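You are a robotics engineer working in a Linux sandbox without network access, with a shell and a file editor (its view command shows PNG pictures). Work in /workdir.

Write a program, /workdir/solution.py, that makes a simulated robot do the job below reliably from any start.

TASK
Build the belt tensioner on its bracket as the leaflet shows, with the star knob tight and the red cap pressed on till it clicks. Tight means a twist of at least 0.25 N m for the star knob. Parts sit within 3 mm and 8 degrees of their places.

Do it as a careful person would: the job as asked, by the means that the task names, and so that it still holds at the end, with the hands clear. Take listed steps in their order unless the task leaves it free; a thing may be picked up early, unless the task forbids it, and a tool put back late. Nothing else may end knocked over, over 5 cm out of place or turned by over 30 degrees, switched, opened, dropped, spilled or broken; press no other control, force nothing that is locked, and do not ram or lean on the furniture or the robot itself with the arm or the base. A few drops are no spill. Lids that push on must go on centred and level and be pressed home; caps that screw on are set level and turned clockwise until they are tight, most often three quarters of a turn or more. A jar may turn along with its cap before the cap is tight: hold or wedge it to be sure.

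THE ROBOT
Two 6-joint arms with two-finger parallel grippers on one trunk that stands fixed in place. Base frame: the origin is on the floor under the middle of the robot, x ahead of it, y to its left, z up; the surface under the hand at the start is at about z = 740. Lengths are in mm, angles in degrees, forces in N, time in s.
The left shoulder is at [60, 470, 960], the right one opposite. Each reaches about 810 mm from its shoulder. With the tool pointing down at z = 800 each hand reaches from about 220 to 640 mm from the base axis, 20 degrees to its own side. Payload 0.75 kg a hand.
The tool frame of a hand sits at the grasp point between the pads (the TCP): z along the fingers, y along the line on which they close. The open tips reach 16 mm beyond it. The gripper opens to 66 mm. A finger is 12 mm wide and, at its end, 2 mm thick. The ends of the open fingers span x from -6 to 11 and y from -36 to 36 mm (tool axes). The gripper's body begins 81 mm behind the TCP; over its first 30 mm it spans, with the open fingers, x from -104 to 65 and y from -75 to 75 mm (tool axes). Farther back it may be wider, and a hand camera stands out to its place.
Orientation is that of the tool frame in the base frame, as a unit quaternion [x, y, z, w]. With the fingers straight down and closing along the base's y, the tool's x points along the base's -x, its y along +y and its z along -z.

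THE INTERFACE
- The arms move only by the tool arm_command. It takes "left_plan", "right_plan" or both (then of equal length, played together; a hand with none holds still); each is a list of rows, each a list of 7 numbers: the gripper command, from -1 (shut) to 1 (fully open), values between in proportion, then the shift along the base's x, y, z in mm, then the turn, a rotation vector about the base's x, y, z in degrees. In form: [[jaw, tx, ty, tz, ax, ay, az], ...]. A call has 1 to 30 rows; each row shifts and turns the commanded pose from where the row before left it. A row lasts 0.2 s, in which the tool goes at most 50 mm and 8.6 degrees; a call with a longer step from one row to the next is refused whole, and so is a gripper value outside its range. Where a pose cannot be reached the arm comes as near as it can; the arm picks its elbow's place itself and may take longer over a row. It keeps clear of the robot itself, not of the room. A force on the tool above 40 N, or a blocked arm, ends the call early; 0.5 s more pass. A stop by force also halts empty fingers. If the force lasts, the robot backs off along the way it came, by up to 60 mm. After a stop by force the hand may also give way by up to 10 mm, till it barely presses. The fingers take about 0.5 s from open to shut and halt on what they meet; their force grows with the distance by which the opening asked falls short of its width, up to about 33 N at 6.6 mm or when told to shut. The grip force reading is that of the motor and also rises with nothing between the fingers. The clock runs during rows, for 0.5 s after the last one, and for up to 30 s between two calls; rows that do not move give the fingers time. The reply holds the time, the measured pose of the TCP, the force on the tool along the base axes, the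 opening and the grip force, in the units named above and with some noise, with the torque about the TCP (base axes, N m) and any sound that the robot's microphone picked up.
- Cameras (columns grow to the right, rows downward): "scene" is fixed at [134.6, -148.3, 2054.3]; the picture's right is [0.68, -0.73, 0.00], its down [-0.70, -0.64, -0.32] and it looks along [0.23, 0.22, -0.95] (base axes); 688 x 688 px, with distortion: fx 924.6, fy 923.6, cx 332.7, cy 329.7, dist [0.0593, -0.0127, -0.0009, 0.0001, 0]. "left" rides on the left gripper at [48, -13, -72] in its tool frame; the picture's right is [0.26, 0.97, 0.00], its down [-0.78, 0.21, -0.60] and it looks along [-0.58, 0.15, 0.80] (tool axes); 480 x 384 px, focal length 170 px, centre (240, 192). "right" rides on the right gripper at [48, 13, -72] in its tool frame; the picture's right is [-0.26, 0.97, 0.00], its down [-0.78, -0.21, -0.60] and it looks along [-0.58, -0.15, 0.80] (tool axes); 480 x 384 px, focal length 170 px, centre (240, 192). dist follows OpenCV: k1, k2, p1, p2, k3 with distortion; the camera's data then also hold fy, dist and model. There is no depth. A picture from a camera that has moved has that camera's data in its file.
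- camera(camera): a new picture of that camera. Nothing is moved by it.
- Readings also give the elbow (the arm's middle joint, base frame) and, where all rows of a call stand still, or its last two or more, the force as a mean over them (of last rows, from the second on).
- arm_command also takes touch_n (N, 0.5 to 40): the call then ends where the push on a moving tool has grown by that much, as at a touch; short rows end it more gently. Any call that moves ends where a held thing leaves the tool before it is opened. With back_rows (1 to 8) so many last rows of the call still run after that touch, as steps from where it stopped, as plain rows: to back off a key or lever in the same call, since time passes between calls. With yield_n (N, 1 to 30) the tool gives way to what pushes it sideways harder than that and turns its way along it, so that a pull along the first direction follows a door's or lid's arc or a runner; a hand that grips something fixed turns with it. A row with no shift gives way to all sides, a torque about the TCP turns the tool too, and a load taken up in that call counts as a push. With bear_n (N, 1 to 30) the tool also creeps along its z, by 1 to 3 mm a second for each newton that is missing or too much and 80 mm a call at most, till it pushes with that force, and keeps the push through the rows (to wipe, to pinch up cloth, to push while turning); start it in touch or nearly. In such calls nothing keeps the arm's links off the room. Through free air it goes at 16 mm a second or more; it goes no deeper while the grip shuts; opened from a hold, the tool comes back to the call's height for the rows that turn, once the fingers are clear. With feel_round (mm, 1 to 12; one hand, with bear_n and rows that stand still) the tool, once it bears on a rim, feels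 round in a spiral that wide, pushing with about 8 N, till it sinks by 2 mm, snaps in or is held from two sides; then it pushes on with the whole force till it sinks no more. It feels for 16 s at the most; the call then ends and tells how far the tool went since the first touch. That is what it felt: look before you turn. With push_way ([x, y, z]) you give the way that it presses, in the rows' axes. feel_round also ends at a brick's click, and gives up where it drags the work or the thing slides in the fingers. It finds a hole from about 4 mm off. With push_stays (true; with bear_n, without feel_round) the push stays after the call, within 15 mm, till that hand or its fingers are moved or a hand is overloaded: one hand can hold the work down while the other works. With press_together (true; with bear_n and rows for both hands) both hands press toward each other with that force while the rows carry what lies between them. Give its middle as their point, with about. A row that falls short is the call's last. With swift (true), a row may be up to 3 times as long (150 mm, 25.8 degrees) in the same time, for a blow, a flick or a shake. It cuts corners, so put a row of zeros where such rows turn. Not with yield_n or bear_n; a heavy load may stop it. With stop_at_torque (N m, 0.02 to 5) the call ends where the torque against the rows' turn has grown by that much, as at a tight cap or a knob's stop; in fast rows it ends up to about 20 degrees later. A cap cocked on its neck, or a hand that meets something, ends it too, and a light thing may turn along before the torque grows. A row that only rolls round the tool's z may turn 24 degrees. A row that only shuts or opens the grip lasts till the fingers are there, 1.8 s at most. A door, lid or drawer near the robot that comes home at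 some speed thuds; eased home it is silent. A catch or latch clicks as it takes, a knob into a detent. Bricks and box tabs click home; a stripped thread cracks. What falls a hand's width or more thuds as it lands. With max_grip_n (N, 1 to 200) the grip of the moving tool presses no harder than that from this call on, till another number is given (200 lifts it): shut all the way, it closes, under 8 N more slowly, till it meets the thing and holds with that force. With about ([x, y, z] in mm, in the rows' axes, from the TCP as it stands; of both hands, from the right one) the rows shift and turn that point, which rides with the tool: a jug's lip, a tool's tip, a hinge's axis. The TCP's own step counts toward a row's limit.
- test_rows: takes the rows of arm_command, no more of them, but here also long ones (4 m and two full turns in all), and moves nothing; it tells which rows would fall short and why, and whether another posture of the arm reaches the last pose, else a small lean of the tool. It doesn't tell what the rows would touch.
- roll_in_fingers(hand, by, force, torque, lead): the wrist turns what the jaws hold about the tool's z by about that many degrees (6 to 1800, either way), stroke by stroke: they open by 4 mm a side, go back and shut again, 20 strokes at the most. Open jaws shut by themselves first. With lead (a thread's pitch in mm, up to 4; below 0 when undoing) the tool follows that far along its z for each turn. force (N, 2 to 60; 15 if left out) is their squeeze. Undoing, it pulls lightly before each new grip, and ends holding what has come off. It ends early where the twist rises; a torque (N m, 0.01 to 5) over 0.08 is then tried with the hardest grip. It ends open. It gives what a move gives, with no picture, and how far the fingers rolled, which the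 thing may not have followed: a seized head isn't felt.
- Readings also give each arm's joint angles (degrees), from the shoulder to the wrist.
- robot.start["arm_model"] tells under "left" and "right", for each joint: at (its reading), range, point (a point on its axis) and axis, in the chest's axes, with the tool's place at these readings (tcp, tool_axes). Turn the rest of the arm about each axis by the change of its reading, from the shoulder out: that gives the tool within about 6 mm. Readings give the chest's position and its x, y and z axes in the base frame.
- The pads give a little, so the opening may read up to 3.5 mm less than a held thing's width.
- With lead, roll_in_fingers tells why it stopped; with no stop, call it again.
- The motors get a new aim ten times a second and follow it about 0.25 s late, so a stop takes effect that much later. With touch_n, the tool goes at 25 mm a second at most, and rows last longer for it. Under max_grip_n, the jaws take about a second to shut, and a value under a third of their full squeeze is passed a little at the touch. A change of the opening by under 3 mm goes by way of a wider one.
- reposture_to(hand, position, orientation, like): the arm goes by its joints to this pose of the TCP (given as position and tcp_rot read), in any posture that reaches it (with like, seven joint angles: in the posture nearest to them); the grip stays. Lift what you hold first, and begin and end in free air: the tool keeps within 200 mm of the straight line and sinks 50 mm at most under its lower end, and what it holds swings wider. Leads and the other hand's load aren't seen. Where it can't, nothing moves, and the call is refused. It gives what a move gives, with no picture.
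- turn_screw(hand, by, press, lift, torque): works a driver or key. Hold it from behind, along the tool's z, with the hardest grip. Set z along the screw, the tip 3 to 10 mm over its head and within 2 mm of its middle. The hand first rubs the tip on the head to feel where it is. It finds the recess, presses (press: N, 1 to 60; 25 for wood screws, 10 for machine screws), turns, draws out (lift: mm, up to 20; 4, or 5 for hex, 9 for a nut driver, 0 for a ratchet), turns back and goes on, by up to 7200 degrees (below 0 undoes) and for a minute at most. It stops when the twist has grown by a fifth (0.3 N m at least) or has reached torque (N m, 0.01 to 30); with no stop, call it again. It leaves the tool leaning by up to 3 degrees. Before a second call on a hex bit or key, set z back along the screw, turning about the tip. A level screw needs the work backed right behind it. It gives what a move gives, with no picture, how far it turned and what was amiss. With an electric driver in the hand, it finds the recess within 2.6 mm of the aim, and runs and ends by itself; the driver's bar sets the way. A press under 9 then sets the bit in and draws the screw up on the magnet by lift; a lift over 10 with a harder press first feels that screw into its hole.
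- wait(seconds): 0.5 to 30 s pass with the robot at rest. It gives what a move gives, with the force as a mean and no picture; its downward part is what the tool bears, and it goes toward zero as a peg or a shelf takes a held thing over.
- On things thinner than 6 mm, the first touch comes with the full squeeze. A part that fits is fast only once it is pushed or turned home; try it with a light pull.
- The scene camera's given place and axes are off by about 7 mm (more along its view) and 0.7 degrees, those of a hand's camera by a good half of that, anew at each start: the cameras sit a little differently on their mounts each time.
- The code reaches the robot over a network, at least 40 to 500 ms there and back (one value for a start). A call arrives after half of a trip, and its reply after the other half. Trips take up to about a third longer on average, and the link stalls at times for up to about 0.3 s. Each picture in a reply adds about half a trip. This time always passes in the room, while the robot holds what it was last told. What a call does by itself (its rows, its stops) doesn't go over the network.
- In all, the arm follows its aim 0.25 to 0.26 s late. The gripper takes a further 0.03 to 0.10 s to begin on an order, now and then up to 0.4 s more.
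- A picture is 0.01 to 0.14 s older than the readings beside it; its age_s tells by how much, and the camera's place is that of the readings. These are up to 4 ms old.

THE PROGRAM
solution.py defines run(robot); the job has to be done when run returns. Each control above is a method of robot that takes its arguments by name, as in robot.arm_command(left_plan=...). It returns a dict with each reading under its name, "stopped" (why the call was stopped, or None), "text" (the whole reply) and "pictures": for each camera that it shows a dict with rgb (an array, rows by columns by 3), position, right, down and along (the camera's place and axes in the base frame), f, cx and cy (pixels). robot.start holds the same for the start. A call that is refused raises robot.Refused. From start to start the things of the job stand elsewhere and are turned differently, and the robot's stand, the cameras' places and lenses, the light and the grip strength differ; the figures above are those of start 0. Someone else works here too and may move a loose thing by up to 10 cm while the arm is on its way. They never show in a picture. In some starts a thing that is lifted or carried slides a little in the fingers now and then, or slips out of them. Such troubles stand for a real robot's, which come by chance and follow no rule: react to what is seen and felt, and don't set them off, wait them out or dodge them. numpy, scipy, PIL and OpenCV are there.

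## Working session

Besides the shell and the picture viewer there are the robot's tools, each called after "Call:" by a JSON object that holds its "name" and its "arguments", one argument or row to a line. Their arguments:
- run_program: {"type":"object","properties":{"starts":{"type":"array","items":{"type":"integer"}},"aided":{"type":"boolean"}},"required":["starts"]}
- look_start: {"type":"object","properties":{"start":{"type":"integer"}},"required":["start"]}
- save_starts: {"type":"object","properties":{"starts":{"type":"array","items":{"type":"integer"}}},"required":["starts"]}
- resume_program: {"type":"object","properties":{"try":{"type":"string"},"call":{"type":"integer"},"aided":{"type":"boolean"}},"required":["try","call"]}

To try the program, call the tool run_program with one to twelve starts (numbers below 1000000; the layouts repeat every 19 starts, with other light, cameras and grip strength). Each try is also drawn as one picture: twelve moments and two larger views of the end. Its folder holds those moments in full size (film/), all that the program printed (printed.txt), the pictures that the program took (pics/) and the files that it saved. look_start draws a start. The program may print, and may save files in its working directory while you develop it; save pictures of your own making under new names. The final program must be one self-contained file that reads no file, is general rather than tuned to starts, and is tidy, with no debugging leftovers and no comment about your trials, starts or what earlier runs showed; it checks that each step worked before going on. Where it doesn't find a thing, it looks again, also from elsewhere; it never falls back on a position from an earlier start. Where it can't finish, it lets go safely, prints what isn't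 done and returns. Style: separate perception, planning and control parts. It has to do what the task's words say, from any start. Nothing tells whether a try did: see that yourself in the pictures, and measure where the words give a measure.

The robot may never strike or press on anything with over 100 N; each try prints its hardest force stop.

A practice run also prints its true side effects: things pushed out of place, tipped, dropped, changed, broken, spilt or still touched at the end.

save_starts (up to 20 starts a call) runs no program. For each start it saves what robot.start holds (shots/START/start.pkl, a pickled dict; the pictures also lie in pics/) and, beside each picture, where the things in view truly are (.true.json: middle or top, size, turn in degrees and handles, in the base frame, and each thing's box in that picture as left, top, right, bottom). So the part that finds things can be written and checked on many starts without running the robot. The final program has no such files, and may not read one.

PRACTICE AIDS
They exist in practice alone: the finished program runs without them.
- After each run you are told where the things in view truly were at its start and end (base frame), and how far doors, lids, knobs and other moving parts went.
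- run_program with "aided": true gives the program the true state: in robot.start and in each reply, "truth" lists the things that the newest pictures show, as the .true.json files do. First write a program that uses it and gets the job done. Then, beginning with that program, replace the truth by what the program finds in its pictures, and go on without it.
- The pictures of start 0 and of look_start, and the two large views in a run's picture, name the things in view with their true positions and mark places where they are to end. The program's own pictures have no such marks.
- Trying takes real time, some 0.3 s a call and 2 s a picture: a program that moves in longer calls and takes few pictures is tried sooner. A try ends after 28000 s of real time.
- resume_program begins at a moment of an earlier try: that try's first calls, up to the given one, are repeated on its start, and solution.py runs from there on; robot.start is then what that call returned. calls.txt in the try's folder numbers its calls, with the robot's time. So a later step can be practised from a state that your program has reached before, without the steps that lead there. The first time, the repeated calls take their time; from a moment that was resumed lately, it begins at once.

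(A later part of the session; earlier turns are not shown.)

```bash
cd /workdir && cat src/60_planning.py
```

```text
# =====================================================================================
# Planning
# =====================================================================================

JOINT_LOW = np.array([-75.0, -60.0, 24.0, -100.0, 13.0, -171.0])
JOINT_HIGH = np.array([100.0, 69.5, 160.0, 100.0, 120.0, 171.0])
JOINT_EASE = np.array([5.0, 7.0, 22.0, 25.0, 14.0, 10.0])  # closer than this to a limit costs
PARK = np.array([-10.0, -10.0, 100.0, 0.0, 90.0])
RAISE = np.array([0.0, -1.0, 0.3, 0.0, 0.7, 0.0]) / 8  # lifts a hand that is far out by about 1 mm
LEANS = (27, 21, 32, 15, 36, 8, 40, 0, -10, -20)
FAR_LEANS = (-30, -38, 44, -44, -47, -50, -53)
BEST_LEAN = 25.0  # the camera looks straight down on the fingertips
CLEAREST_PIXEL = (240.0, 140.0)
LOOK_HEIGHT = 50.0
CATCH_TURN = 40.0  # the turn within which the knob's thread takes
STROKE_STEP = 10  # the turn from one pose of a stroke to the next


def clearance(points, posts):
    """The least distance of any of the points from the posts."""
    if not len(posts):
        return math.inf
    aside = np.linalg.norm(points[:, None, :2] - posts[:, :2], axis=2) - posts[:, 2]
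    return float(np.maximum(aside, points[:, None, 2] - posts[:, 3]).min())


def shortfall(points, posts, margin):
    """How far the points have to rise to clear the bench and the posts by a margin."""
    near = np.linalg.norm(points[:, None, :2] - posts[:, :2], axis=2) < posts[:, 2] + margin
    return float((np.where(near, posts[:, 3], BENCH).max(1, initial=BENCH) - points[:, 2]).max()) + margin


def posts_round(frame, posts, height):
    """The posts that rise that high above a mounted part's foot, other than its own."""
    return posts[(np.linalg.norm(posts[:, :2] - frame[:2, 3], axis=1) > 4) & (posts[:, 3] > frame[2, 3] + height)]


def posture_cost(joints):
    """Zero for an easy posture, infinite for one that the arm cannot take."""
    if joints is None:
        return math.inf
    margins = np.minimum(joints - JOINT_LOW, JOINT_HIGH - joints)
    return math.inf if margins.min() < 0 else 3 * float((np.maximum(0, 1 - margins / JOINT_EASE) ** 2).sum())


def beyond_platform(hand, joints, gap):
    """How far each point of the hand is ahead of and above the robot's base, as the robot reckons."""
    return apply(hand.linkage.tool(joints), hand_points(gap))[:, ::2] - (PLATFORM_FRONT, PLATFORM_TOP)


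def platform_shortfall(hand, joints, gap):
    ahead, above = beyond_platform(hand, joints, gap).T - (PLATFORM_BERTH + 12)
    return -above[ahead < 0].min(initial=math.inf)


def crowding_cost(hand, joints, gap, posts):
    """Zero where the hand has ample room and nothing has gone wrong, infinite where it would touch something."""
    tool = hand.calibration.tool(joints)
    body = apply(tool, BODY_POINTS)
    posts = posts[np.linalg.norm(posts[:, :2] - tool[:2, 3], axis=1) < 240]
    room = min(clearance(apply(tool, finger_points(gap)), posts), clearance(body, posts) - 2,
               body[:, 2].min() - BENCH - 2,
               np.linalg.norm(beyond_platform(hand, joints, gap).clip(0), axis=1).min() - PLATFORM_BERTH)
    misgivings = sum(max(0.0, 1 - abs(joints - mishap).max() / 30) for mishap in hand.mishaps)
    return math.inf if room < 2 else 4 * max(0.0, 1 - room / 14) ** 2 + 2 * misgivings


@dataclass
class Grip:
    """A way to hold a part: yaw is the tool's turn in the part's frame."""
    hand: "Hand"
    handle: Handle
    lean: float
    yaw: float

    @property
    def blind(self):
        """Whether the camera sees the part from too low to measure it."""
        return self.lean < min(LEANS)

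    def tool(self, frame):
        handle, lean = self.handle, math.radians(self.lean)
        height = handle.floor + handle.depth * math.cos(lean) + TIP_WIDTH / 2 * abs(math.sin(lean))
        return frame @ tool_at(np.array([handle.at, 0.0, height]), self.lean, self.yaw, handle.depth)

    def rate(self, frame, posts, rise, twist=0.0):
        """The joints for the part at that frame, and the cost of coming down to it and turning it there."""
        joints = self.hand.calibration.joints(self.tool(frame))
        cost = posture_cost(joints)
        for other in [shifted(frame, rise * UP)] + [frame @ pose(rotation=rot_z(-twist))] * bool(twist):
            if cost < math.inf:
                then = self.hand.calibration.joints(self.tool(other))
                cost += math.inf if then is None or abs(then - joints).max() > 70 else 0.3 * posture_cost(then)
        if cost < math.inf:
            cost += crowding_cost(self.hand, joints, self.handle.opening, posts)
        return joints, cost


@dataclass
class Transfer:
    grip: Grip
    goal: np.ndarray
    cost: float
    mounts: bool


def best_transfer(hands, part, posts, goal, step=None):
    """The cheapest way to carry a part in one grip to its place in a step, or to a spot on the bench."""
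    best, goal_posts, rise, twist = None, posts, LOOK_HEIGHT, 0.0
    handles = BAR_HANDLES + [AXLE_HANDLE] if part.kind is ARM else [part.kind.handle, part.kind.handle.sparing()]
    if step:
        handles, goal_posts = handles[:-1], posts_round(goal, posts, 12.0)
        rise, twist = step.entry + 20 - step.seat, CATCH_TURN * (part.kind is KNOB)
    posts = posts[posts[:, 3] > part.position[2] + 5]
    for handle, lean, hand in itertools.product(handles, LEANS if step else LEANS + FAR_LEANS, hands):
        toll = (abs(lean - BEST_LEAN) / 30) ** 1.5 + 0.3 * hand.parked + handle.toll
        if best and toll > best.cost:
            continue
        grips = [Grip(hand, handle, lean, yaw) for yaw in range(0, 360, handle.yaw_step)]
        picks = [(grip, *grip.rate(part.frame, posts, LOOK_HEIGHT)) for grip in grips]
        picks = [pick for pick in picks if pick[2] < math.inf]
        places = [(grip, *grip.rate(goal, goal_posts, rise, twist)) for grip in grips if picks]
        for (grip, start, first), (placed, end, second) in itertools.product(picks, places):
            if second < math.inf and (part.kind is not ARM or placed is grip):
                cost = toll + first + 1.5 * second + abs(end - start).max() / 250
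                if not best or cost < best.cost:
                    best = Transfer(grip, goal @ pose(rotation=rot_z(placed.yaw - grip.yaw)), cost, bool(step))
    return best


def free_spots(kind, posts):
    """Places on bare bench where a part could be put down, each with the room round it."""
    yaws = range(0, 360, 30) if kind is ARM else (0,)
    for x, y, yaw in itertools.product(np.arange(290.0, 620.0, 25.0), np.arange(-350.0, 351.0, 25.0), yaws):
        part = Part(kind, pose((x, y, BENCH), rot_z(yaw)) @ pose((-kind.handle.at, 0.0, 0.0)))
        feet = apply(part.frame, [(cx, cy, 0.0) for cx, cy, _, _ in part.cylinders()])
        room = clearance(feet, posts) - kind.radius
        if room > 22:
            yield part, room


def next_transfer(hands, part, posts, goal, step):
    """The next carry that brings a part nearer its place: straight there, or to a spot on the bench."""
    best = best_transfer(hands, part, posts, goal, step)
    if best and best.cost < 3.0:
        return best
    nearest = [min(hands, key=lambda hand: hand.distance(place)) for place in (part.middle, goal[:3, 3])]

    def awkwardness(entry):
        spot, room = entry
        return (sum(((hand.distance(spot.middle) - 530) / 70) ** 2 for hand in nearest)
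                + apart(spot.middle, part.middle) / 200 - min(room, 50) / 10)

    for spot, _ in sorted(free_spots(part.kind, posts), key=awkwardness)[:120 if part.kind is ARM else 6]:
        onward = best_transfer(hands, spot, posts, goal, step)
        if not onward or (best and onward.cost + 2.0 > best.cost):
            continue
        first = best_transfer(hands, part, posts, spot.frame)
        if first and (not best or 0.6 * first.cost + onward.cost + 1.5 < best.cost):
            best = replace(first, cost=0.6 * first.cost + onward.cost + 1.5)
    return best


def plan_transfer(hands, bench, part, step):
    """The next carry for a step, or None. For a part that is boxed in, the hand goes closer by other things."""
    transfers = (next_transfer(hands, part, bench.posts(part) - (0, 0, closer, closer), bench.place_of(step), step)
                 for closer in (0.0, 3.0, 6.0))
    return next(filter(None, transfers), None)


def plan_set_down(hand, posts):
    """A near spot where the hand can put down what it holds, or None."""
    held, options = hand.held, []
    spots = sorted(free_spots(held.kind, posts), key=lambda entry: apart(entry[0].middle, held.middle))
    for (spot, room), turned in itertools.product(spots[:300], (0, -40, 40)):
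        frame = spot.frame if held.kind is ARM else pose(spot.position, rot_z(heading(held.frame[:3, 0]) + turned))
        joints = hand.calibration.joints(frame @ inverse(hand.hold))
        if posture_cost(joints) < math.inf:
            options.append((posture_cost(joints) + crowding_cost(hand, joints, FULL_GAP, posts) - min(room, 50) / 20
                            + apart(spot.middle, held.middle) / 100 + abs(joints - hand.joints).max() / 100, frame))
    return cheapest(options)


def cheapest(options):
    cost, choice = min(options, key=lambda option: option[0], default=(math.inf, None))
    return choice if cost < math.inf else None


def plan_stroke(hands, knob, posts):
    """The grips along the longest easy clockwise turn of the knob, or None."""
    posts, options = posts[posts[:, 3] > knob.position[2] + KNOB.height + 5], []
    for hand, lean in itertools.product(hands, (0, -8, -15, -22, -30, -38, 10, 20, 30)):
        grips = [Grip(hand, KNOB.handle, lean, yaw) for yaw in range(360, 0, -STROKE_STEP)]
        rated = [grip.rate(knob.frame, posts, 30.0) for grip in grips]
        for first, count in itertools.product(range(len(grips)), (7, 10, 13, 16, 19)):
            chosen = np.arange(first, first + count) % len(grips)
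            cost = max(rated[number][1] for number in chosen)
            if cost < math.inf and abs(np.diff([rated[number][0] for number in chosen], axis=0)).max() < 25:
                options.append((cost + 12 / count + abs(lean) / 60 + 0.3 * hand.parked,
                                [grips[number] for number in chosen]))
    return cheapest(options)


def plan_press(hands, part, posts):
    """A grip that sets the fingertips on a mounted part, on either side of its post; or None."""
    gap = {CAP: 4.0, IDLER: 40.0}.get(part.kind, 15.0 if part.kind in (BUSH, SPACER) else 22.0)
    handle, options = Handle(gap, part.kind.height, 0.0, PIN_AT * (part.kind is ARM)), []
    posts = posts_round(part.frame, posts, part.kind.height - 2)
    for hand, lean, yaw in itertools.product(hands, LEANS, range(0, 360, 180 if part.kind is ARM else 15)):
        grip = Grip(hand, handle, lean, yaw)
        options.append((grip.rate(part.frame, posts, LOOK_HEIGHT)[1] + abs(lean) / 30 + 0.3 * hand.parked, grip))
    return cheapest(options)


def plan_route(hand, goal, posts):
    """Joint waypoints over everything, from above the hand's place to above the goal.

    A load is carried no higher than it has to be.
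    """
    gap = hand.gap if hand.held else FULL_GAP
    points, margin = hand_points(gap), 28.0
    if hand.held:
        points, margin = np.vstack([points] + Part(hand.held.kind, hand.hold).hulls()), 19.0
    stations = np.linspace(hand.aim, goal, int((abs(goal - hand.aim) / (2, 2, 3, 7, 5, 8)).max()) + 2)
    tools = np.array([hand.calibration.tool(joints) for joints in stations])
    lifts = np.array([max(shortfall(apply(tool, points), posts, margin), platform_shortfall(hand, joints, gap))
                      for tool, joints in zip(tools, stations)])
    fixed = [0, -1] if hand.held else slice(None)
    lifts[fixed] = np.maximum(lifts[fixed], 0.0)
    gaps = np.linalg.norm(tools[:, None, :2, 3] - tools[:, :2, 3], axis=2)
    lifts = (tools[:, 2, 3] + lifts - 0.7 * gaps).max(1) - tools[:, 2, 3] if hand.held else (lifts - 0.5 * gaps).max(1)
    route = []
    for station, tool, lift in zip(stations, tools, lifts):
        joints = hand.calibration.joints(shifted(tool, lift * UP))
        easy = posture_cost(joints) < math.inf and abs(joints - station).max() < 45
        route.append(joints if easy else station + max(lift, 0.0) * RAISE)
    return route


def plan_view(hand, point, posts, lean=BEST_LEAN, aside=None, target=None):
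    """Joints for an easy posture with the fingertips at a point and any target well in view, or None."""
    outward, options = heading(point - hand.linkage.shoulder), []
    for tilt, turned in itertools.product(LEANS + FAR_LEANS[:2], range(-180, 180, 15)):
        tool = tool_at(point, tilt, outward + turned)
        joints = hand.calibration.joints(tool)
        cost = posture_cost(joints) + abs(tilt - lean) / 15
        if cost < math.inf:
            cost += abs(joints - hand.joints).max() / 200 if aside is None else abs(wrapped(turned - aside)) / 30
            if target is not None:
                cost += (length(hand.calibration.camera(tool).project(target) - CLEAREST_PIXEL) / 90) ** 4
            options.append((cost + crowding_cost(hand, joints, FULL_GAP, posts), joints))
    return cheapest(options)
```

View /workdir/runs/040_start331/film.png

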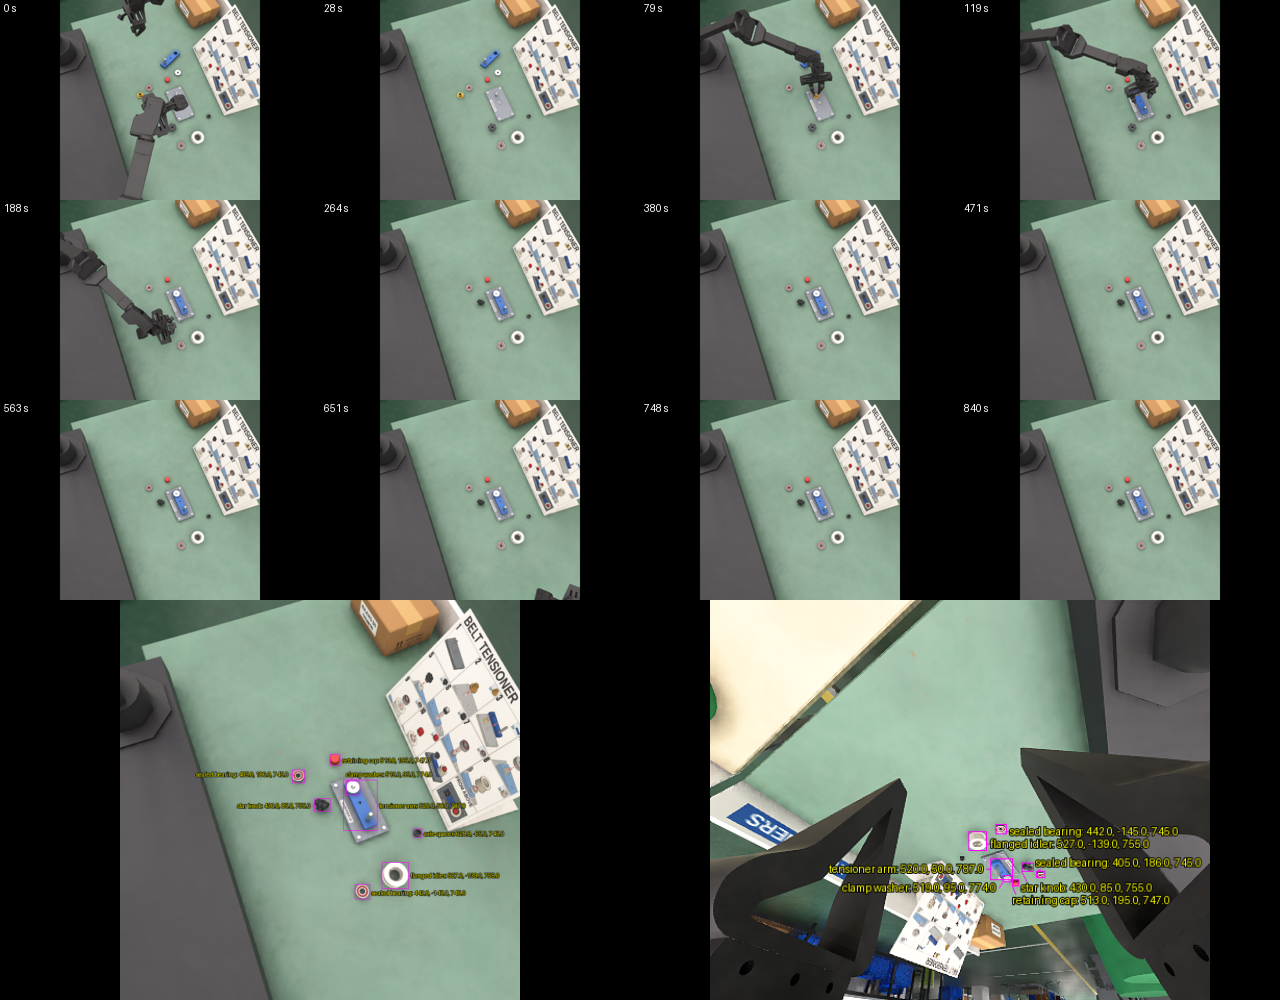

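```bash
cd /workdir && cat src/20_things.py src/30_robot.py
```

```text
# =====================================================================================
# The things of the job
# =====================================================================================

BENCH = 740.0
WORK_AREA = (190.0, 810.0, -620.0, 640.0)  # x from, x to, y from, y to
LEAFLET_WIDTH, CARTON_WIDTH, CARTON_HEIGHT = 400.0, 150.0, 130.0

# The bracket's frame lies on the bench under the stud, square to the robot.
PLATE_X, PLATE_Y, PLATE_TOP = (-45.0, 45.0), (-130.0, 40.0), 10.0
STUD_TOP, PIN_TOP, COLLAR_TOP, AXLE_TOP = 43.8, 24.0, 15.5, 78.5
POST_RADIUS, THREAD_PITCH = 6.0, 1.25

# The tensioner arm's frame lies under its pivot hole, with x toward the axle.
ARM_X, ARM_THICKNESS, ARM_YAW = (-19.0, 108.0), 13.6, -90.0
PIN_AT, AXLE_AT = 42.0, 90.0


@dataclass(frozen=True)
class Handle:
    """Where the fingers take a part."""
    width: float
    floor: float  # how far the fingertips stay above the part's foot
    depth: float = 3.2  # how far up the fingers the middle of the grip lies
    at: float = 0.0  # its place along the part's x
    yaw_step: int = 12  # the turn from one way of taking it to the next
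    toll: float = 0.0  # how much worse it is than the best handle
    play: float = 18.0  # how much wider the fingers open

    @property
    def opening(self):
        return min(FULL_GAP, self.width + self.play)

    def sparing(self):
        """The same hold with the very tips and with little play, for want of reach or of room."""
        return replace(self, floor=self.floor + 2.0, depth=1.0, play=10.0, toll=self.toll + 3.0,
                       yaw_step=self.yaw_step // 3)


@dataclass(frozen=True)
class Kind:
    """A kind of part. Its frame lies in the middle of its foot."""
    name: str
    radius: float
    height: float
    handle: Handle
    round: bool = True


BUSH = Kind("flanged bush", 16.0, 19.0, Handle(19.0, 8.0))
ARM = Kind("tensioner arm", 17.0, ARM_THICKNESS, Handle(34.0, 0.0, 4.5, 54.0, 180), False)
WASHER = Kind("clamp washer", 17.0, 8.0, Handle(34.0, 0.0))
KNOB = Kind("star knob", 19.0, 23.0, Handle(36.0, 10.0, 5.0, 0.0, 30), False)
SPACER = Kind("axle spacer", 9.5, 10.0, Handle(19.0, 0.0))
BEARING = Kind("sealed bearing", 16.0, 10.0, Handle(32.0, 1.2))
IDLER = Kind("flanged idler", 28.0, 30.0, Handle(56.0, 17.5, 10.0))
CAP = Kind("retaining cap", 13.0, 15.0, Handle(26.0, 3.5))
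BAR_HANDLES = [ARM.handle, replace(ARM.handle, at=38.0, toll=0.8), replace(ARM.handle, at=22.0, toll=2.0),
               replace(ARM.handle, at=8.0, toll=4.0)]
AXLE_HANDLE = Handle(2 * POST_RADIUS, 28.0, 7.0, AXLE_AT, toll=3.0)


@dataclass(frozen=True)
class Step:
    """A part goes down a post; the heights are those of its foot over the bench."""
    kind: Kind
    entry: float
    seat: float
    fall: float = 0.0  # the last stretch, where the fingers cannot follow it

    @property
    def on_axle(self):
        return self.entry == AXLE_TOP


STEPS = (Step(BUSH, STUD_TOP, 10.0), Step(ARM, STUD_TOP, COLLAR_TOP), Step(WASHER, STUD_TOP, 29.5),
         Step(KNOB, STUD_TOP, 37.5), Step(SPACER, AXLE_TOP, 29.5), Step(BEARING, AXLE_TOP, 39.5),
         Step(IDLER, AXLE_TOP, 39.5), Step(BEARING, AXLE_TOP, 59.5, 9.0), Step(CAP, AXLE_TOP, 69.5))


@dataclass(eq=False)
class Part:
    kind: Kind
    frame: np.ndarray

    @property
    def position(self):
        return self.frame[:3, 3]

    @property
    def middle(self):
        return apply(self.frame, (self.kind.handle.at, 0.0, self.kind.height / 2))

    def cylinders(self):
        """Cylinders (x, y, radius, top) in the part's frame that together enclose it."""
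        if self.kind is not ARM:
            return [(0.0, 0.0, self.kind.radius, self.kind.height)]
        bar = [(x, 0.0, 20.0, ARM_THICKNESS) for x in np.linspace(-6.0, 95.0, 6)]
        return bar + [(AXLE_AT, 0.0, POST_RADIUS, AXLE_TOP - COLLAR_TOP)]

    def hulls(self):
        """One set of points in the base frame for each of the enclosing cylinders."""
        return [apply(self.frame, cylinder_points(*cylinder)) for cylinder in self.cylinders()]


def cylinder_points(x, y, radius, top, count=12):
    angles = np.linspace(0.0, 2 * math.pi, count, endpoint=False)
    ring = np.c_[x + radius * np.cos(angles), y + radius * np.sin(angles), np.zeros(count)]
    return np.vstack([ring, ring + top * UP])


def hulls_of(parts):
    return [hull for part in parts for hull in part.hulls()]
# =====================================================================================
# The robot's build
# =====================================================================================

UPPER_ARM, FOREARM, TOOL_LENGTH = np.array([59.55, 0.0, 300.0]), 300.0, 199.7
FULL_GAP, TIP_WIDTH = 66.0, 9.5
PINCH = np.array([2.6, 0.0, 15.4])  # where the fingertips meet, in the tool frame

# Sections through a finger: z, x from, x to, inner and outer face beyond half the gap.
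FINGER = np.array([(15.5, -2.0, 7.5, 0.0, 2.5), (8.0, -5.0, 9.5, 0.7, 6.0),
                   (0.0, -8.0, 11.0, 1.5, 9.5), (-12.0, -12.0, 14.0, 2.6, 15.0),
                   (-26.0, -17.0, 17.0, 4.0, 22.0), (-42.0, -23.0, 21.0, 5.5, 30.0),
                   (-58.0, -28.0, 33.0, 5.0, 38.0), (-81.0, -28.0, 28.0, 0.0, 38.0)])
# Boxes (x, y and z spans) round the gripper's body, the hand camera and the block opposite.
HAND_BOXES = (((-38, 38), (-75, 75), (-110, -81)), ((38, 65), (-25, 25), (-90, -66)),
              ((-122, -60), (-25, 25), (-145, -100)))
PLATFORM_FRONT, PLATFORM_TOP = 160.0, 815.0  # the robot's own base
PLATFORM_BERTH = 26.0  # the arms refuse to come closer to it than this


def finger_sections(gap, side):
    """The corners of one finger's sections in the tool frame (sections x 4 x 3)."""
    return np.array([[(x, side * (gap / 2 + y), z) for x in (x0, x1) for y in (y0, y1)]
                     for z, x0, x1, y0, y1 in FINGER])


def box_points(spans, step=16.0):
    return np.array(list(itertools.product(
        *(np.linspace(low, high, int((high - low) / step) + 2) for low, high in spans[:2]), spans[2])))


BODY_POINTS = np.vstack([box_points(box) for box in HAND_BOXES])


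@functools.lru_cache(maxsize=32)
def finger_points(gap):
    return np.vstack([finger_sections(gap, side).reshape(-1, 3) for side in (-1, 1)])


def hand_points(gap):
    return np.vstack([BODY_POINTS, finger_points(gap)])


def finger_hulls(tool, gap):
    return [apply(tool, np.vstack(pair)) for side in (-1, 1)
            for pair in zip(finger_sections(gap, side), finger_sections(gap, side)[1:])]


def tool_at(point, lean, yaw, depth=0.0):
    """The tool's pose with its fingers level on both sides of a point, which lies that deep in them.

    The camera is on the side that yaw points to; a positive lean brings it over the point.
    """
    axes = rot_z(yaw) @ rot_y(180.0 - lean) @ rot_z(180.0)
    return pose(point - axes @ (PINCH - depth * UP), axes)


class Linkage:
    """The nominal kinematics of one arm; the left arm mirrors the right one."""

    def __init__(self, shoulder):
        self.shoulder = np.asarray(shoulder, float)
        self.mirror = -1.0 if shoulder[1] > 0 else 1.0
        self.mount = pose((48.0, 12.8 * self.mirror, -72.3),
                          rot_z(14.85 * self.mirror) @ rot_y(-36.65) @ rot_z(90.0))

    def tool(self, joints):
        waist = rot_z(self.mirror * joints[0])
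        forearm = waist @ rot_y(joints[1] + joints[2])
        axes = forearm @ rot_z(self.mirror * joints[3]) @ rot_y(joints[4]) @ rot_z(self.mirror * joints[5])
        elbow = self.shoulder + waist @ rot_y(joints[1]) @ UPPER_ARM
        return pose(elbow + FOREARM * forearm[:, 2] + TOOL_LENGTH * axes[:, 2], axes)

    def rates(self, joints):
        """How the tool shifts (in base axes) and turns (in its own) for a degree of each joint."""
        tool = self.tool(joints)
        rates = np.array([difference(self.tool(joints + step), tool) for step in 0.1 * np.eye(6)]).T / 0.1
        return np.vstack([rates[:3], tool[:3, :3].T @ rates[3:]])

    def joints(self, tool):
        """The elbow-up joint angles for a tool pose, or None where it is out of reach."""
        wrist = tool[:3, 3] - TOOL_LENGTH * tool[:3, 2] - self.shoulder
        upper = math.hypot(UPPER_ARM[0], UPPER_ARM[2])
        cosine = (wrist @ wrist - upper ** 2 - FOREARM ** 2) / (2 * upper * FOREARM)
        if abs(cosine) > 1:
            return None
        bend, crank = math.acos(cosine), math.atan2(UPPER_ARM[0], UPPER_ARM[2])
        shoulder = math.degrees(math.atan2(math.hypot(wrist[0], wrist[1]), wrist[2]) - crank
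                                - math.atan2(FOREARM * math.sin(bend), upper + FOREARM * cosine))
        elbow = math.degrees(bend + crank)
        rest = (rot_z(heading(wrist)) @ rot_y(shoulder + elbow)).T @ tool[:3, :3]
        return np.array([self.mirror * heading(wrist), shoulder, elbow,
                         self.mirror * heading(rest[:, 2]),
                         math.degrees(math.acos(max(-1.0, min(1.0, rest[2, 2])))),
                         self.mirror * heading((-rest[2, 0], rest[2, 1]))])
```

```bash
cd /workdir && cat src/80_scout.py src/85_carry.py
```

```text
# =====================================================================================
# The job: looking for things
# =====================================================================================

# Views of the bracket: how far short of it and how high, the tool's lean and turn, the gap.
CALIBRATION_VIEWS = ((30.0, 100.0, -15.0, 180.0, 34.0), (20.0, 80.0, 27.0, 60.0, FULL_GAP),
                     (60.0, 150.0, 20.0, 20.0, FULL_GAP), (0.0, 70.0, 27.0, 20.0, 52.0))
SEARCH_SPOTS = [np.array([x, y, BENCH]) for x in (330.0, 560.0) for y in (-450, -270, -90, 90, 270, 450)]


class Scout:
    """Moves the hands so that the cameras can see."""

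    def __init__(self, robot, hands, bench):
        self.robot, self.hands, self.bench = robot, hands, bench

    def park(self, hand):
        if not hand.parked:
            hand.queue_gap(FULL_GAP)
            hand.travel(np.r_[PARK, np.clip(hand.joints[5], -160, 160)], self.bench.posts())
            hand.parked = True

    def engage(self, hand):
        """Gives the bench to one hand alone."""
        for other in self.hands:
            if other is not hand:
                self.park(other)
        hand.parked = False
        if not hand.calibrated and self.bench.bracket is not None:
            self.calibrate(hand)

    def calibrate(self, hand):
        bracket, posts, sights = self.bench.bracket, self.bench.posts(), []
        middle = apply(bracket, (0.0, np.mean(PLATE_Y), 0.0))
        beyond = max(0.0, hand.distance(middle) - 660.0)
        for short, height, lean, aside, gap in CALIBRATION_VIEWS:
            point = middle + (beyond + short) * hand.inward(middle) + height * UP
            point[2] += max(0.0, shortfall(point[None], posts, 60.0) - 28.0)
            joints = plan_view(hand, point, posts, lean, aside)
            if joints is not None:
                hand.queue_gap(gap)
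                hand.travel(joints, posts)
                sights.append(hand.look())
        hand.calibrated = gauge_all(sights, bracket, hulls_of(self.bench.mounted))
        note('calibrate', hand.name, fits(10), hand.calibration.errors[:24])
        if not hand.calibrated:
            hand.calibration = Calibration(hand.linkage, hand.calibration.lens)
            raise Trouble(f"the {hand.name} hand does not see the bracket")

    def look_at(self, hand, point, height, short=0.0):
        """A picture from that height, taken that far short of the point or as near as the arm reaches."""
        self.engage(hand)
        posts = self.bench.posts()
        for back in np.arange(short, 300.0, 25.0):
            joints = plan_view(hand, np.r_[point[:2], BENCH + height] + back * hand.inward(point), posts, target=point)
            if joints is not None:
                break
        hand.queue_gap(FULL_GAP)
        hand.travel(joints, posts)
        return hand.look()

    def scene_view(self):
        picture = Picture(self.robot.camera(camera="scene")["pictures"]["scene"])
        hands = [apply(hand.tool, hand_points(FULL_GAP)) for hand in self.hands]
        return PlanView(picture, picture.cover(hulls_of(self.bench.mounted) + hands, 1))

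    def overview(self):
        for hand in self.hands:
            self.park(hand)
        view = self.scene_view()
        self.bench.backdrop = view.backdrop()
        self.bench.take_in(view)
        note('overview', None if self.bench.bracket is None else self.bench.bracket[:2, 3], listing(self.bench.loose))

    def search(self, satisfied, near=None):
        """Looks from ever other places till the bench is known well enough; tells whether it is."""
        spots = sorted(SEARCH_SPOTS, key=lambda spot: (spot[1] < 0, abs(spot[1])) if near is None else apart(spot, near))
        for spot in [near] * (near is not None) + [None] + spots:
            if satisfied():
                break
            if spot is None:
                self.overview()
            else:
                hand = min(self.hands, key=lambda hand: hand.distance(spot) + 100 * hand.parked)
                self.bench.take_in(self.look_at(hand, spot, 125.0).plan_view(hulls_of(self.bench.mounted)))
                note('searched', spot, listing(self.bench.loose))
        return satisfied()

    def survey(self):
        """Finds the bracket and what else can be seen, and calibrates the hands while the bracket is bare."""
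        if self.bench.bracket is None:
            before_parking = self.scene_view()
            self.overview()
            if not self.bench.complete():
                self.bench.take_in(before_parking)
            if not self.search(lambda: self.bench.bracket is not None):
                raise Trouble("the bracket is not to be seen")
            first = (self.bench.known(STEPS[0].kind) + [Part(BUSH, self.bench.bracket)])[0]
            for hand in sorted(self.hands, key=lambda hand: -hand.distance(first.position)):
                self.engage(hand)
        if not self.bench.complete():
            self.overview()

    def locate(self, sight, part, span):
        """Measures a loose part, which may have been moved; forgets it if the picture does not show it."""
        kind, hiding = part.kind, hulls_of(self.bench.mounted)
        view = sight.plan_view(hiding)
        guesses = [part] + [other for other in view.parts(self.bench.bracket) if other.kind is kind]
        if kind is ARM:
            guesses += [Part(ARM, guess.frame @ pose((sum(ARM_X), 0, 0), rot_z(180.0))) for guess in guesses]
        turns = [yaw * UP for yaw in {KNOB: (-15, 0, 15, 30), ARM: (-5, 0, 5)}.get(kind, (0,))]
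        spin = 0.01 if kind.round else 20.0
        self.bench.take_in(view)
        self.bench.loose = [other for other in self.bench.loose if other is not part]
        for (lift, tilt), guess in itertools.product(((0.6, 0.2), (6.0, 12.0)), guesses):
            frame = sight.measure(guess, EDGES_OF, (15.0, 15.0, lift, tilt, tilt, spin), span, turns, hiding, 0.75)
            note('locate', kind.name, fits(), guess.position, None if frame is None else difference(frame, guess.frame), truth_of(kind.name))
            if frame is not None and frame[2, 3] > BENCH - 4:
                part.frame = levelled(frame, frame[2, 3])
                self.bench.loose = [part] + self.bench.besides(part)
                return True
        self.bench.refuted.append(part)
        return False
# =====================================================================================
# The job: taking, carrying and putting down
# =====================================================================================


class Porter:
    """Brings loose parts into a hand."""

    def __init__(self, scout):
        self.scout, self.hands, self.bench = scout, scout.hands, scout.bench
        self.last_seen = {}

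    def check_hold(self, hand, sight):
        """Measures how the part really lies in the fingers."""
        part = hand.held
        part.frame = sight.tool @ hand.first_hold
        closing, upright = sight.tool[:3, 1], part.frame[:3, 2]
        axes = np.c_[np.cross(closing, upright), closing, upright]
        spread = linalg.block_diag(axes * (4.0, 1.0, 1.5), axes * (0.7, 2.0, 0.01 if part.kind.round else 4.0))
        frame = sight.measure(part, LIFTED_EDGES_OF, spread, 16)
        note('hold', fits(), hand.gap, None if frame is None else difference(frame, part.frame).reshape(2, 3) @ axes)
        if frame is None:
            raise Trouble(f"the {part.kind.name} does not lie right in the fingers")
        hand.hold, part.frame = inverse(sight.tool) @ frame, frame

    def close_on(self, part, grip):
        """Comes down round a part and takes it."""
        hand, tool = grip.hand, grip.tool(part.frame)
        hand.queue_gap(grip.handle.opening)
        if grip.handle.floor:
            hand.settle(tool, 1.6, 10.0)
        else:
            hand.settle(shifted(tool, 2.5 * UP), 1.8, 10.0)
            hand.push([shifted(tool, -2.0 * UP)], 4.0)
        note('at grip', difference(hand.tool, tool))
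        held_up = hand.tool[2, 3] - tool[2, 3]
        if held_up > 15 or apart(hand.tool[:3, 3], tool[:3, 3]) > 6:
            raise Trouble(f"the fingers did not get down round the {part.kind.name}")
        if hand.pressing or held_up > 3:
            hand.queue_slack()
        hand.pressing = True
        hand.queue_gap(0.0, 2)
        shut = hand.send()
        note('closed', hand.gap, ROBOT.last[hand.name + '_gripper_force'], difference(hand.tool, tool))
        if not shut or abs(hand.gap + 1.0 - grip.handle.width) > 4.5:
            raise Trouble(f"the fingers missed the {part.kind.name}")
        hold = inverse(hand.tool) @ shifted(part.frame, max(0.0, held_up - 4) * UP)
        hold[1, 3] -= apply(hold, (grip.handle.at, 0.0, grip.handle.floor))[1]
        hand.held, hand.grip, hand.hold, hand.first_hold = part, grip, hold, hold

    def pick(self, part, grip):
        """Lifts a part off the bench; tells whether it still lay where it was."""
        hand, was = grip.hand, part.middle
        above = (AXLE_TOP - COLLAR_TOP if grip.handle is AXLE_HANDLE else part.kind.height) - grip.handle.floor + 14
        hand.travel(hand.calibration.joints(shifted(grip.tool(part.frame), above * UP)), self.bench.posts())
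        if not grip.blind and not (self.scout.locate(hand.look(), part, 12) and apart(part.middle, was) < 5):
            return False
        self.close_on(part, grip)
        self.bench.loose = self.bench.besides(part)
        hand.queue_slack()
        hand.queue_rise(24.0)
        hand.send()
        if not grip.blind and grip.handle is not AXLE_HANDLE:
            self.check_hold(hand, hand.look())
        return True

    def release(self, hand, rise):
        """Lets go without a jerk and draws the fingers up."""
        hand.held = None
        hand.queue_slack()
        hand.queue_gap(min(FULL_GAP, hand.gap + 17.0), 2)
        hand.queue_rise(rise)
        hand.queue_gap(FULL_GAP, 1)
        hand.send()

    def put_down(self, hand, spot):
        if spot is None:
            raise Trouble(f"there is no room to put the {hand.held.kind.name} down")
        part, tool = hand.held, spot @ inverse(hand.hold)
        hand.travel(hand.calibration.joints(shifted(tool, 19.0 * UP)), self.bench.posts())
        hand.settle(shifted(tool, 6.0 * UP), 3.0, 8.0)
        hand.push([shifted(tool, -3.5 * UP)], 4.0)
        note('put down', part.position)
        self.release(hand, 40.0)
        part.frame = levelled(part.frame, BENCH)
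        self.bench.loose.insert(0, part)

    def plan(self, part, step):
        """The next carry, with its hand calibrated and free to work; or None."""
        while True:
            transfer = plan_transfer(self.hands, self.bench, part, step)
            hand = transfer.grip.hand if transfer else min(self.hands, key=lambda hand: hand.distance(part.middle))
            note('plan', step.kind.name, hand.name, transfer and (transfer.grip.lean, transfer.grip.yaw, transfer.goal[:3, 3], round(transfer.cost, 2)))
            if hand.calibrated:
                return hand, transfer
            self.scout.engage(hand)

    def approach(self, part, step):
        """Takes a close look at a part, if possible from above the grip that is to take it."""
        hand, transfer = self.plan(part, step)
        if not transfer or transfer.grip.blind or transfer.grip.handle is AXLE_HANDLE:
            return hand, self.scout.look_at(hand, part.middle, 85.0)
        self.scout.engage(hand)
        hand.queue_gap(FULL_GAP)
        hand.travel(hand.calibration.joints(shifted(transfer.grip.tool(part.frame), LOOK_HEIGHT * UP)),
                    self.bench.posts())
        return hand, hand.look()

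    def fetch(self, step):
        """Gets the step's part into a hand that can mount it; gives the hand and the part's goal."""
        kind = step.kind
        for _ in range(8):
            last = self.last_seen.get(step)
            if not self.scout.search(lambda: self.bench.known(kind), last and last.middle):
                raise Trouble(f"no {kind.name} is to be seen")
            part = self.last_seen[step] = self.bench.known(kind)[0]
            hand, sight = self.approach(part, step)
            if not self.scout.locate(sight, part, 40):
                continue
            taker, transfer = self.plan(part, step)
            if not transfer:
                self.bench.loose = []
                raise Trouble(f"no hand can take the {kind.name} where it lies")
            if taker is hand and self.pick(part, transfer.grip):
                if transfer.mounts:
                    return hand, transfer.goal
                self.put_down(hand, transfer.goal)
        raise Trouble(f"the {kind.name} could not be taken")
```

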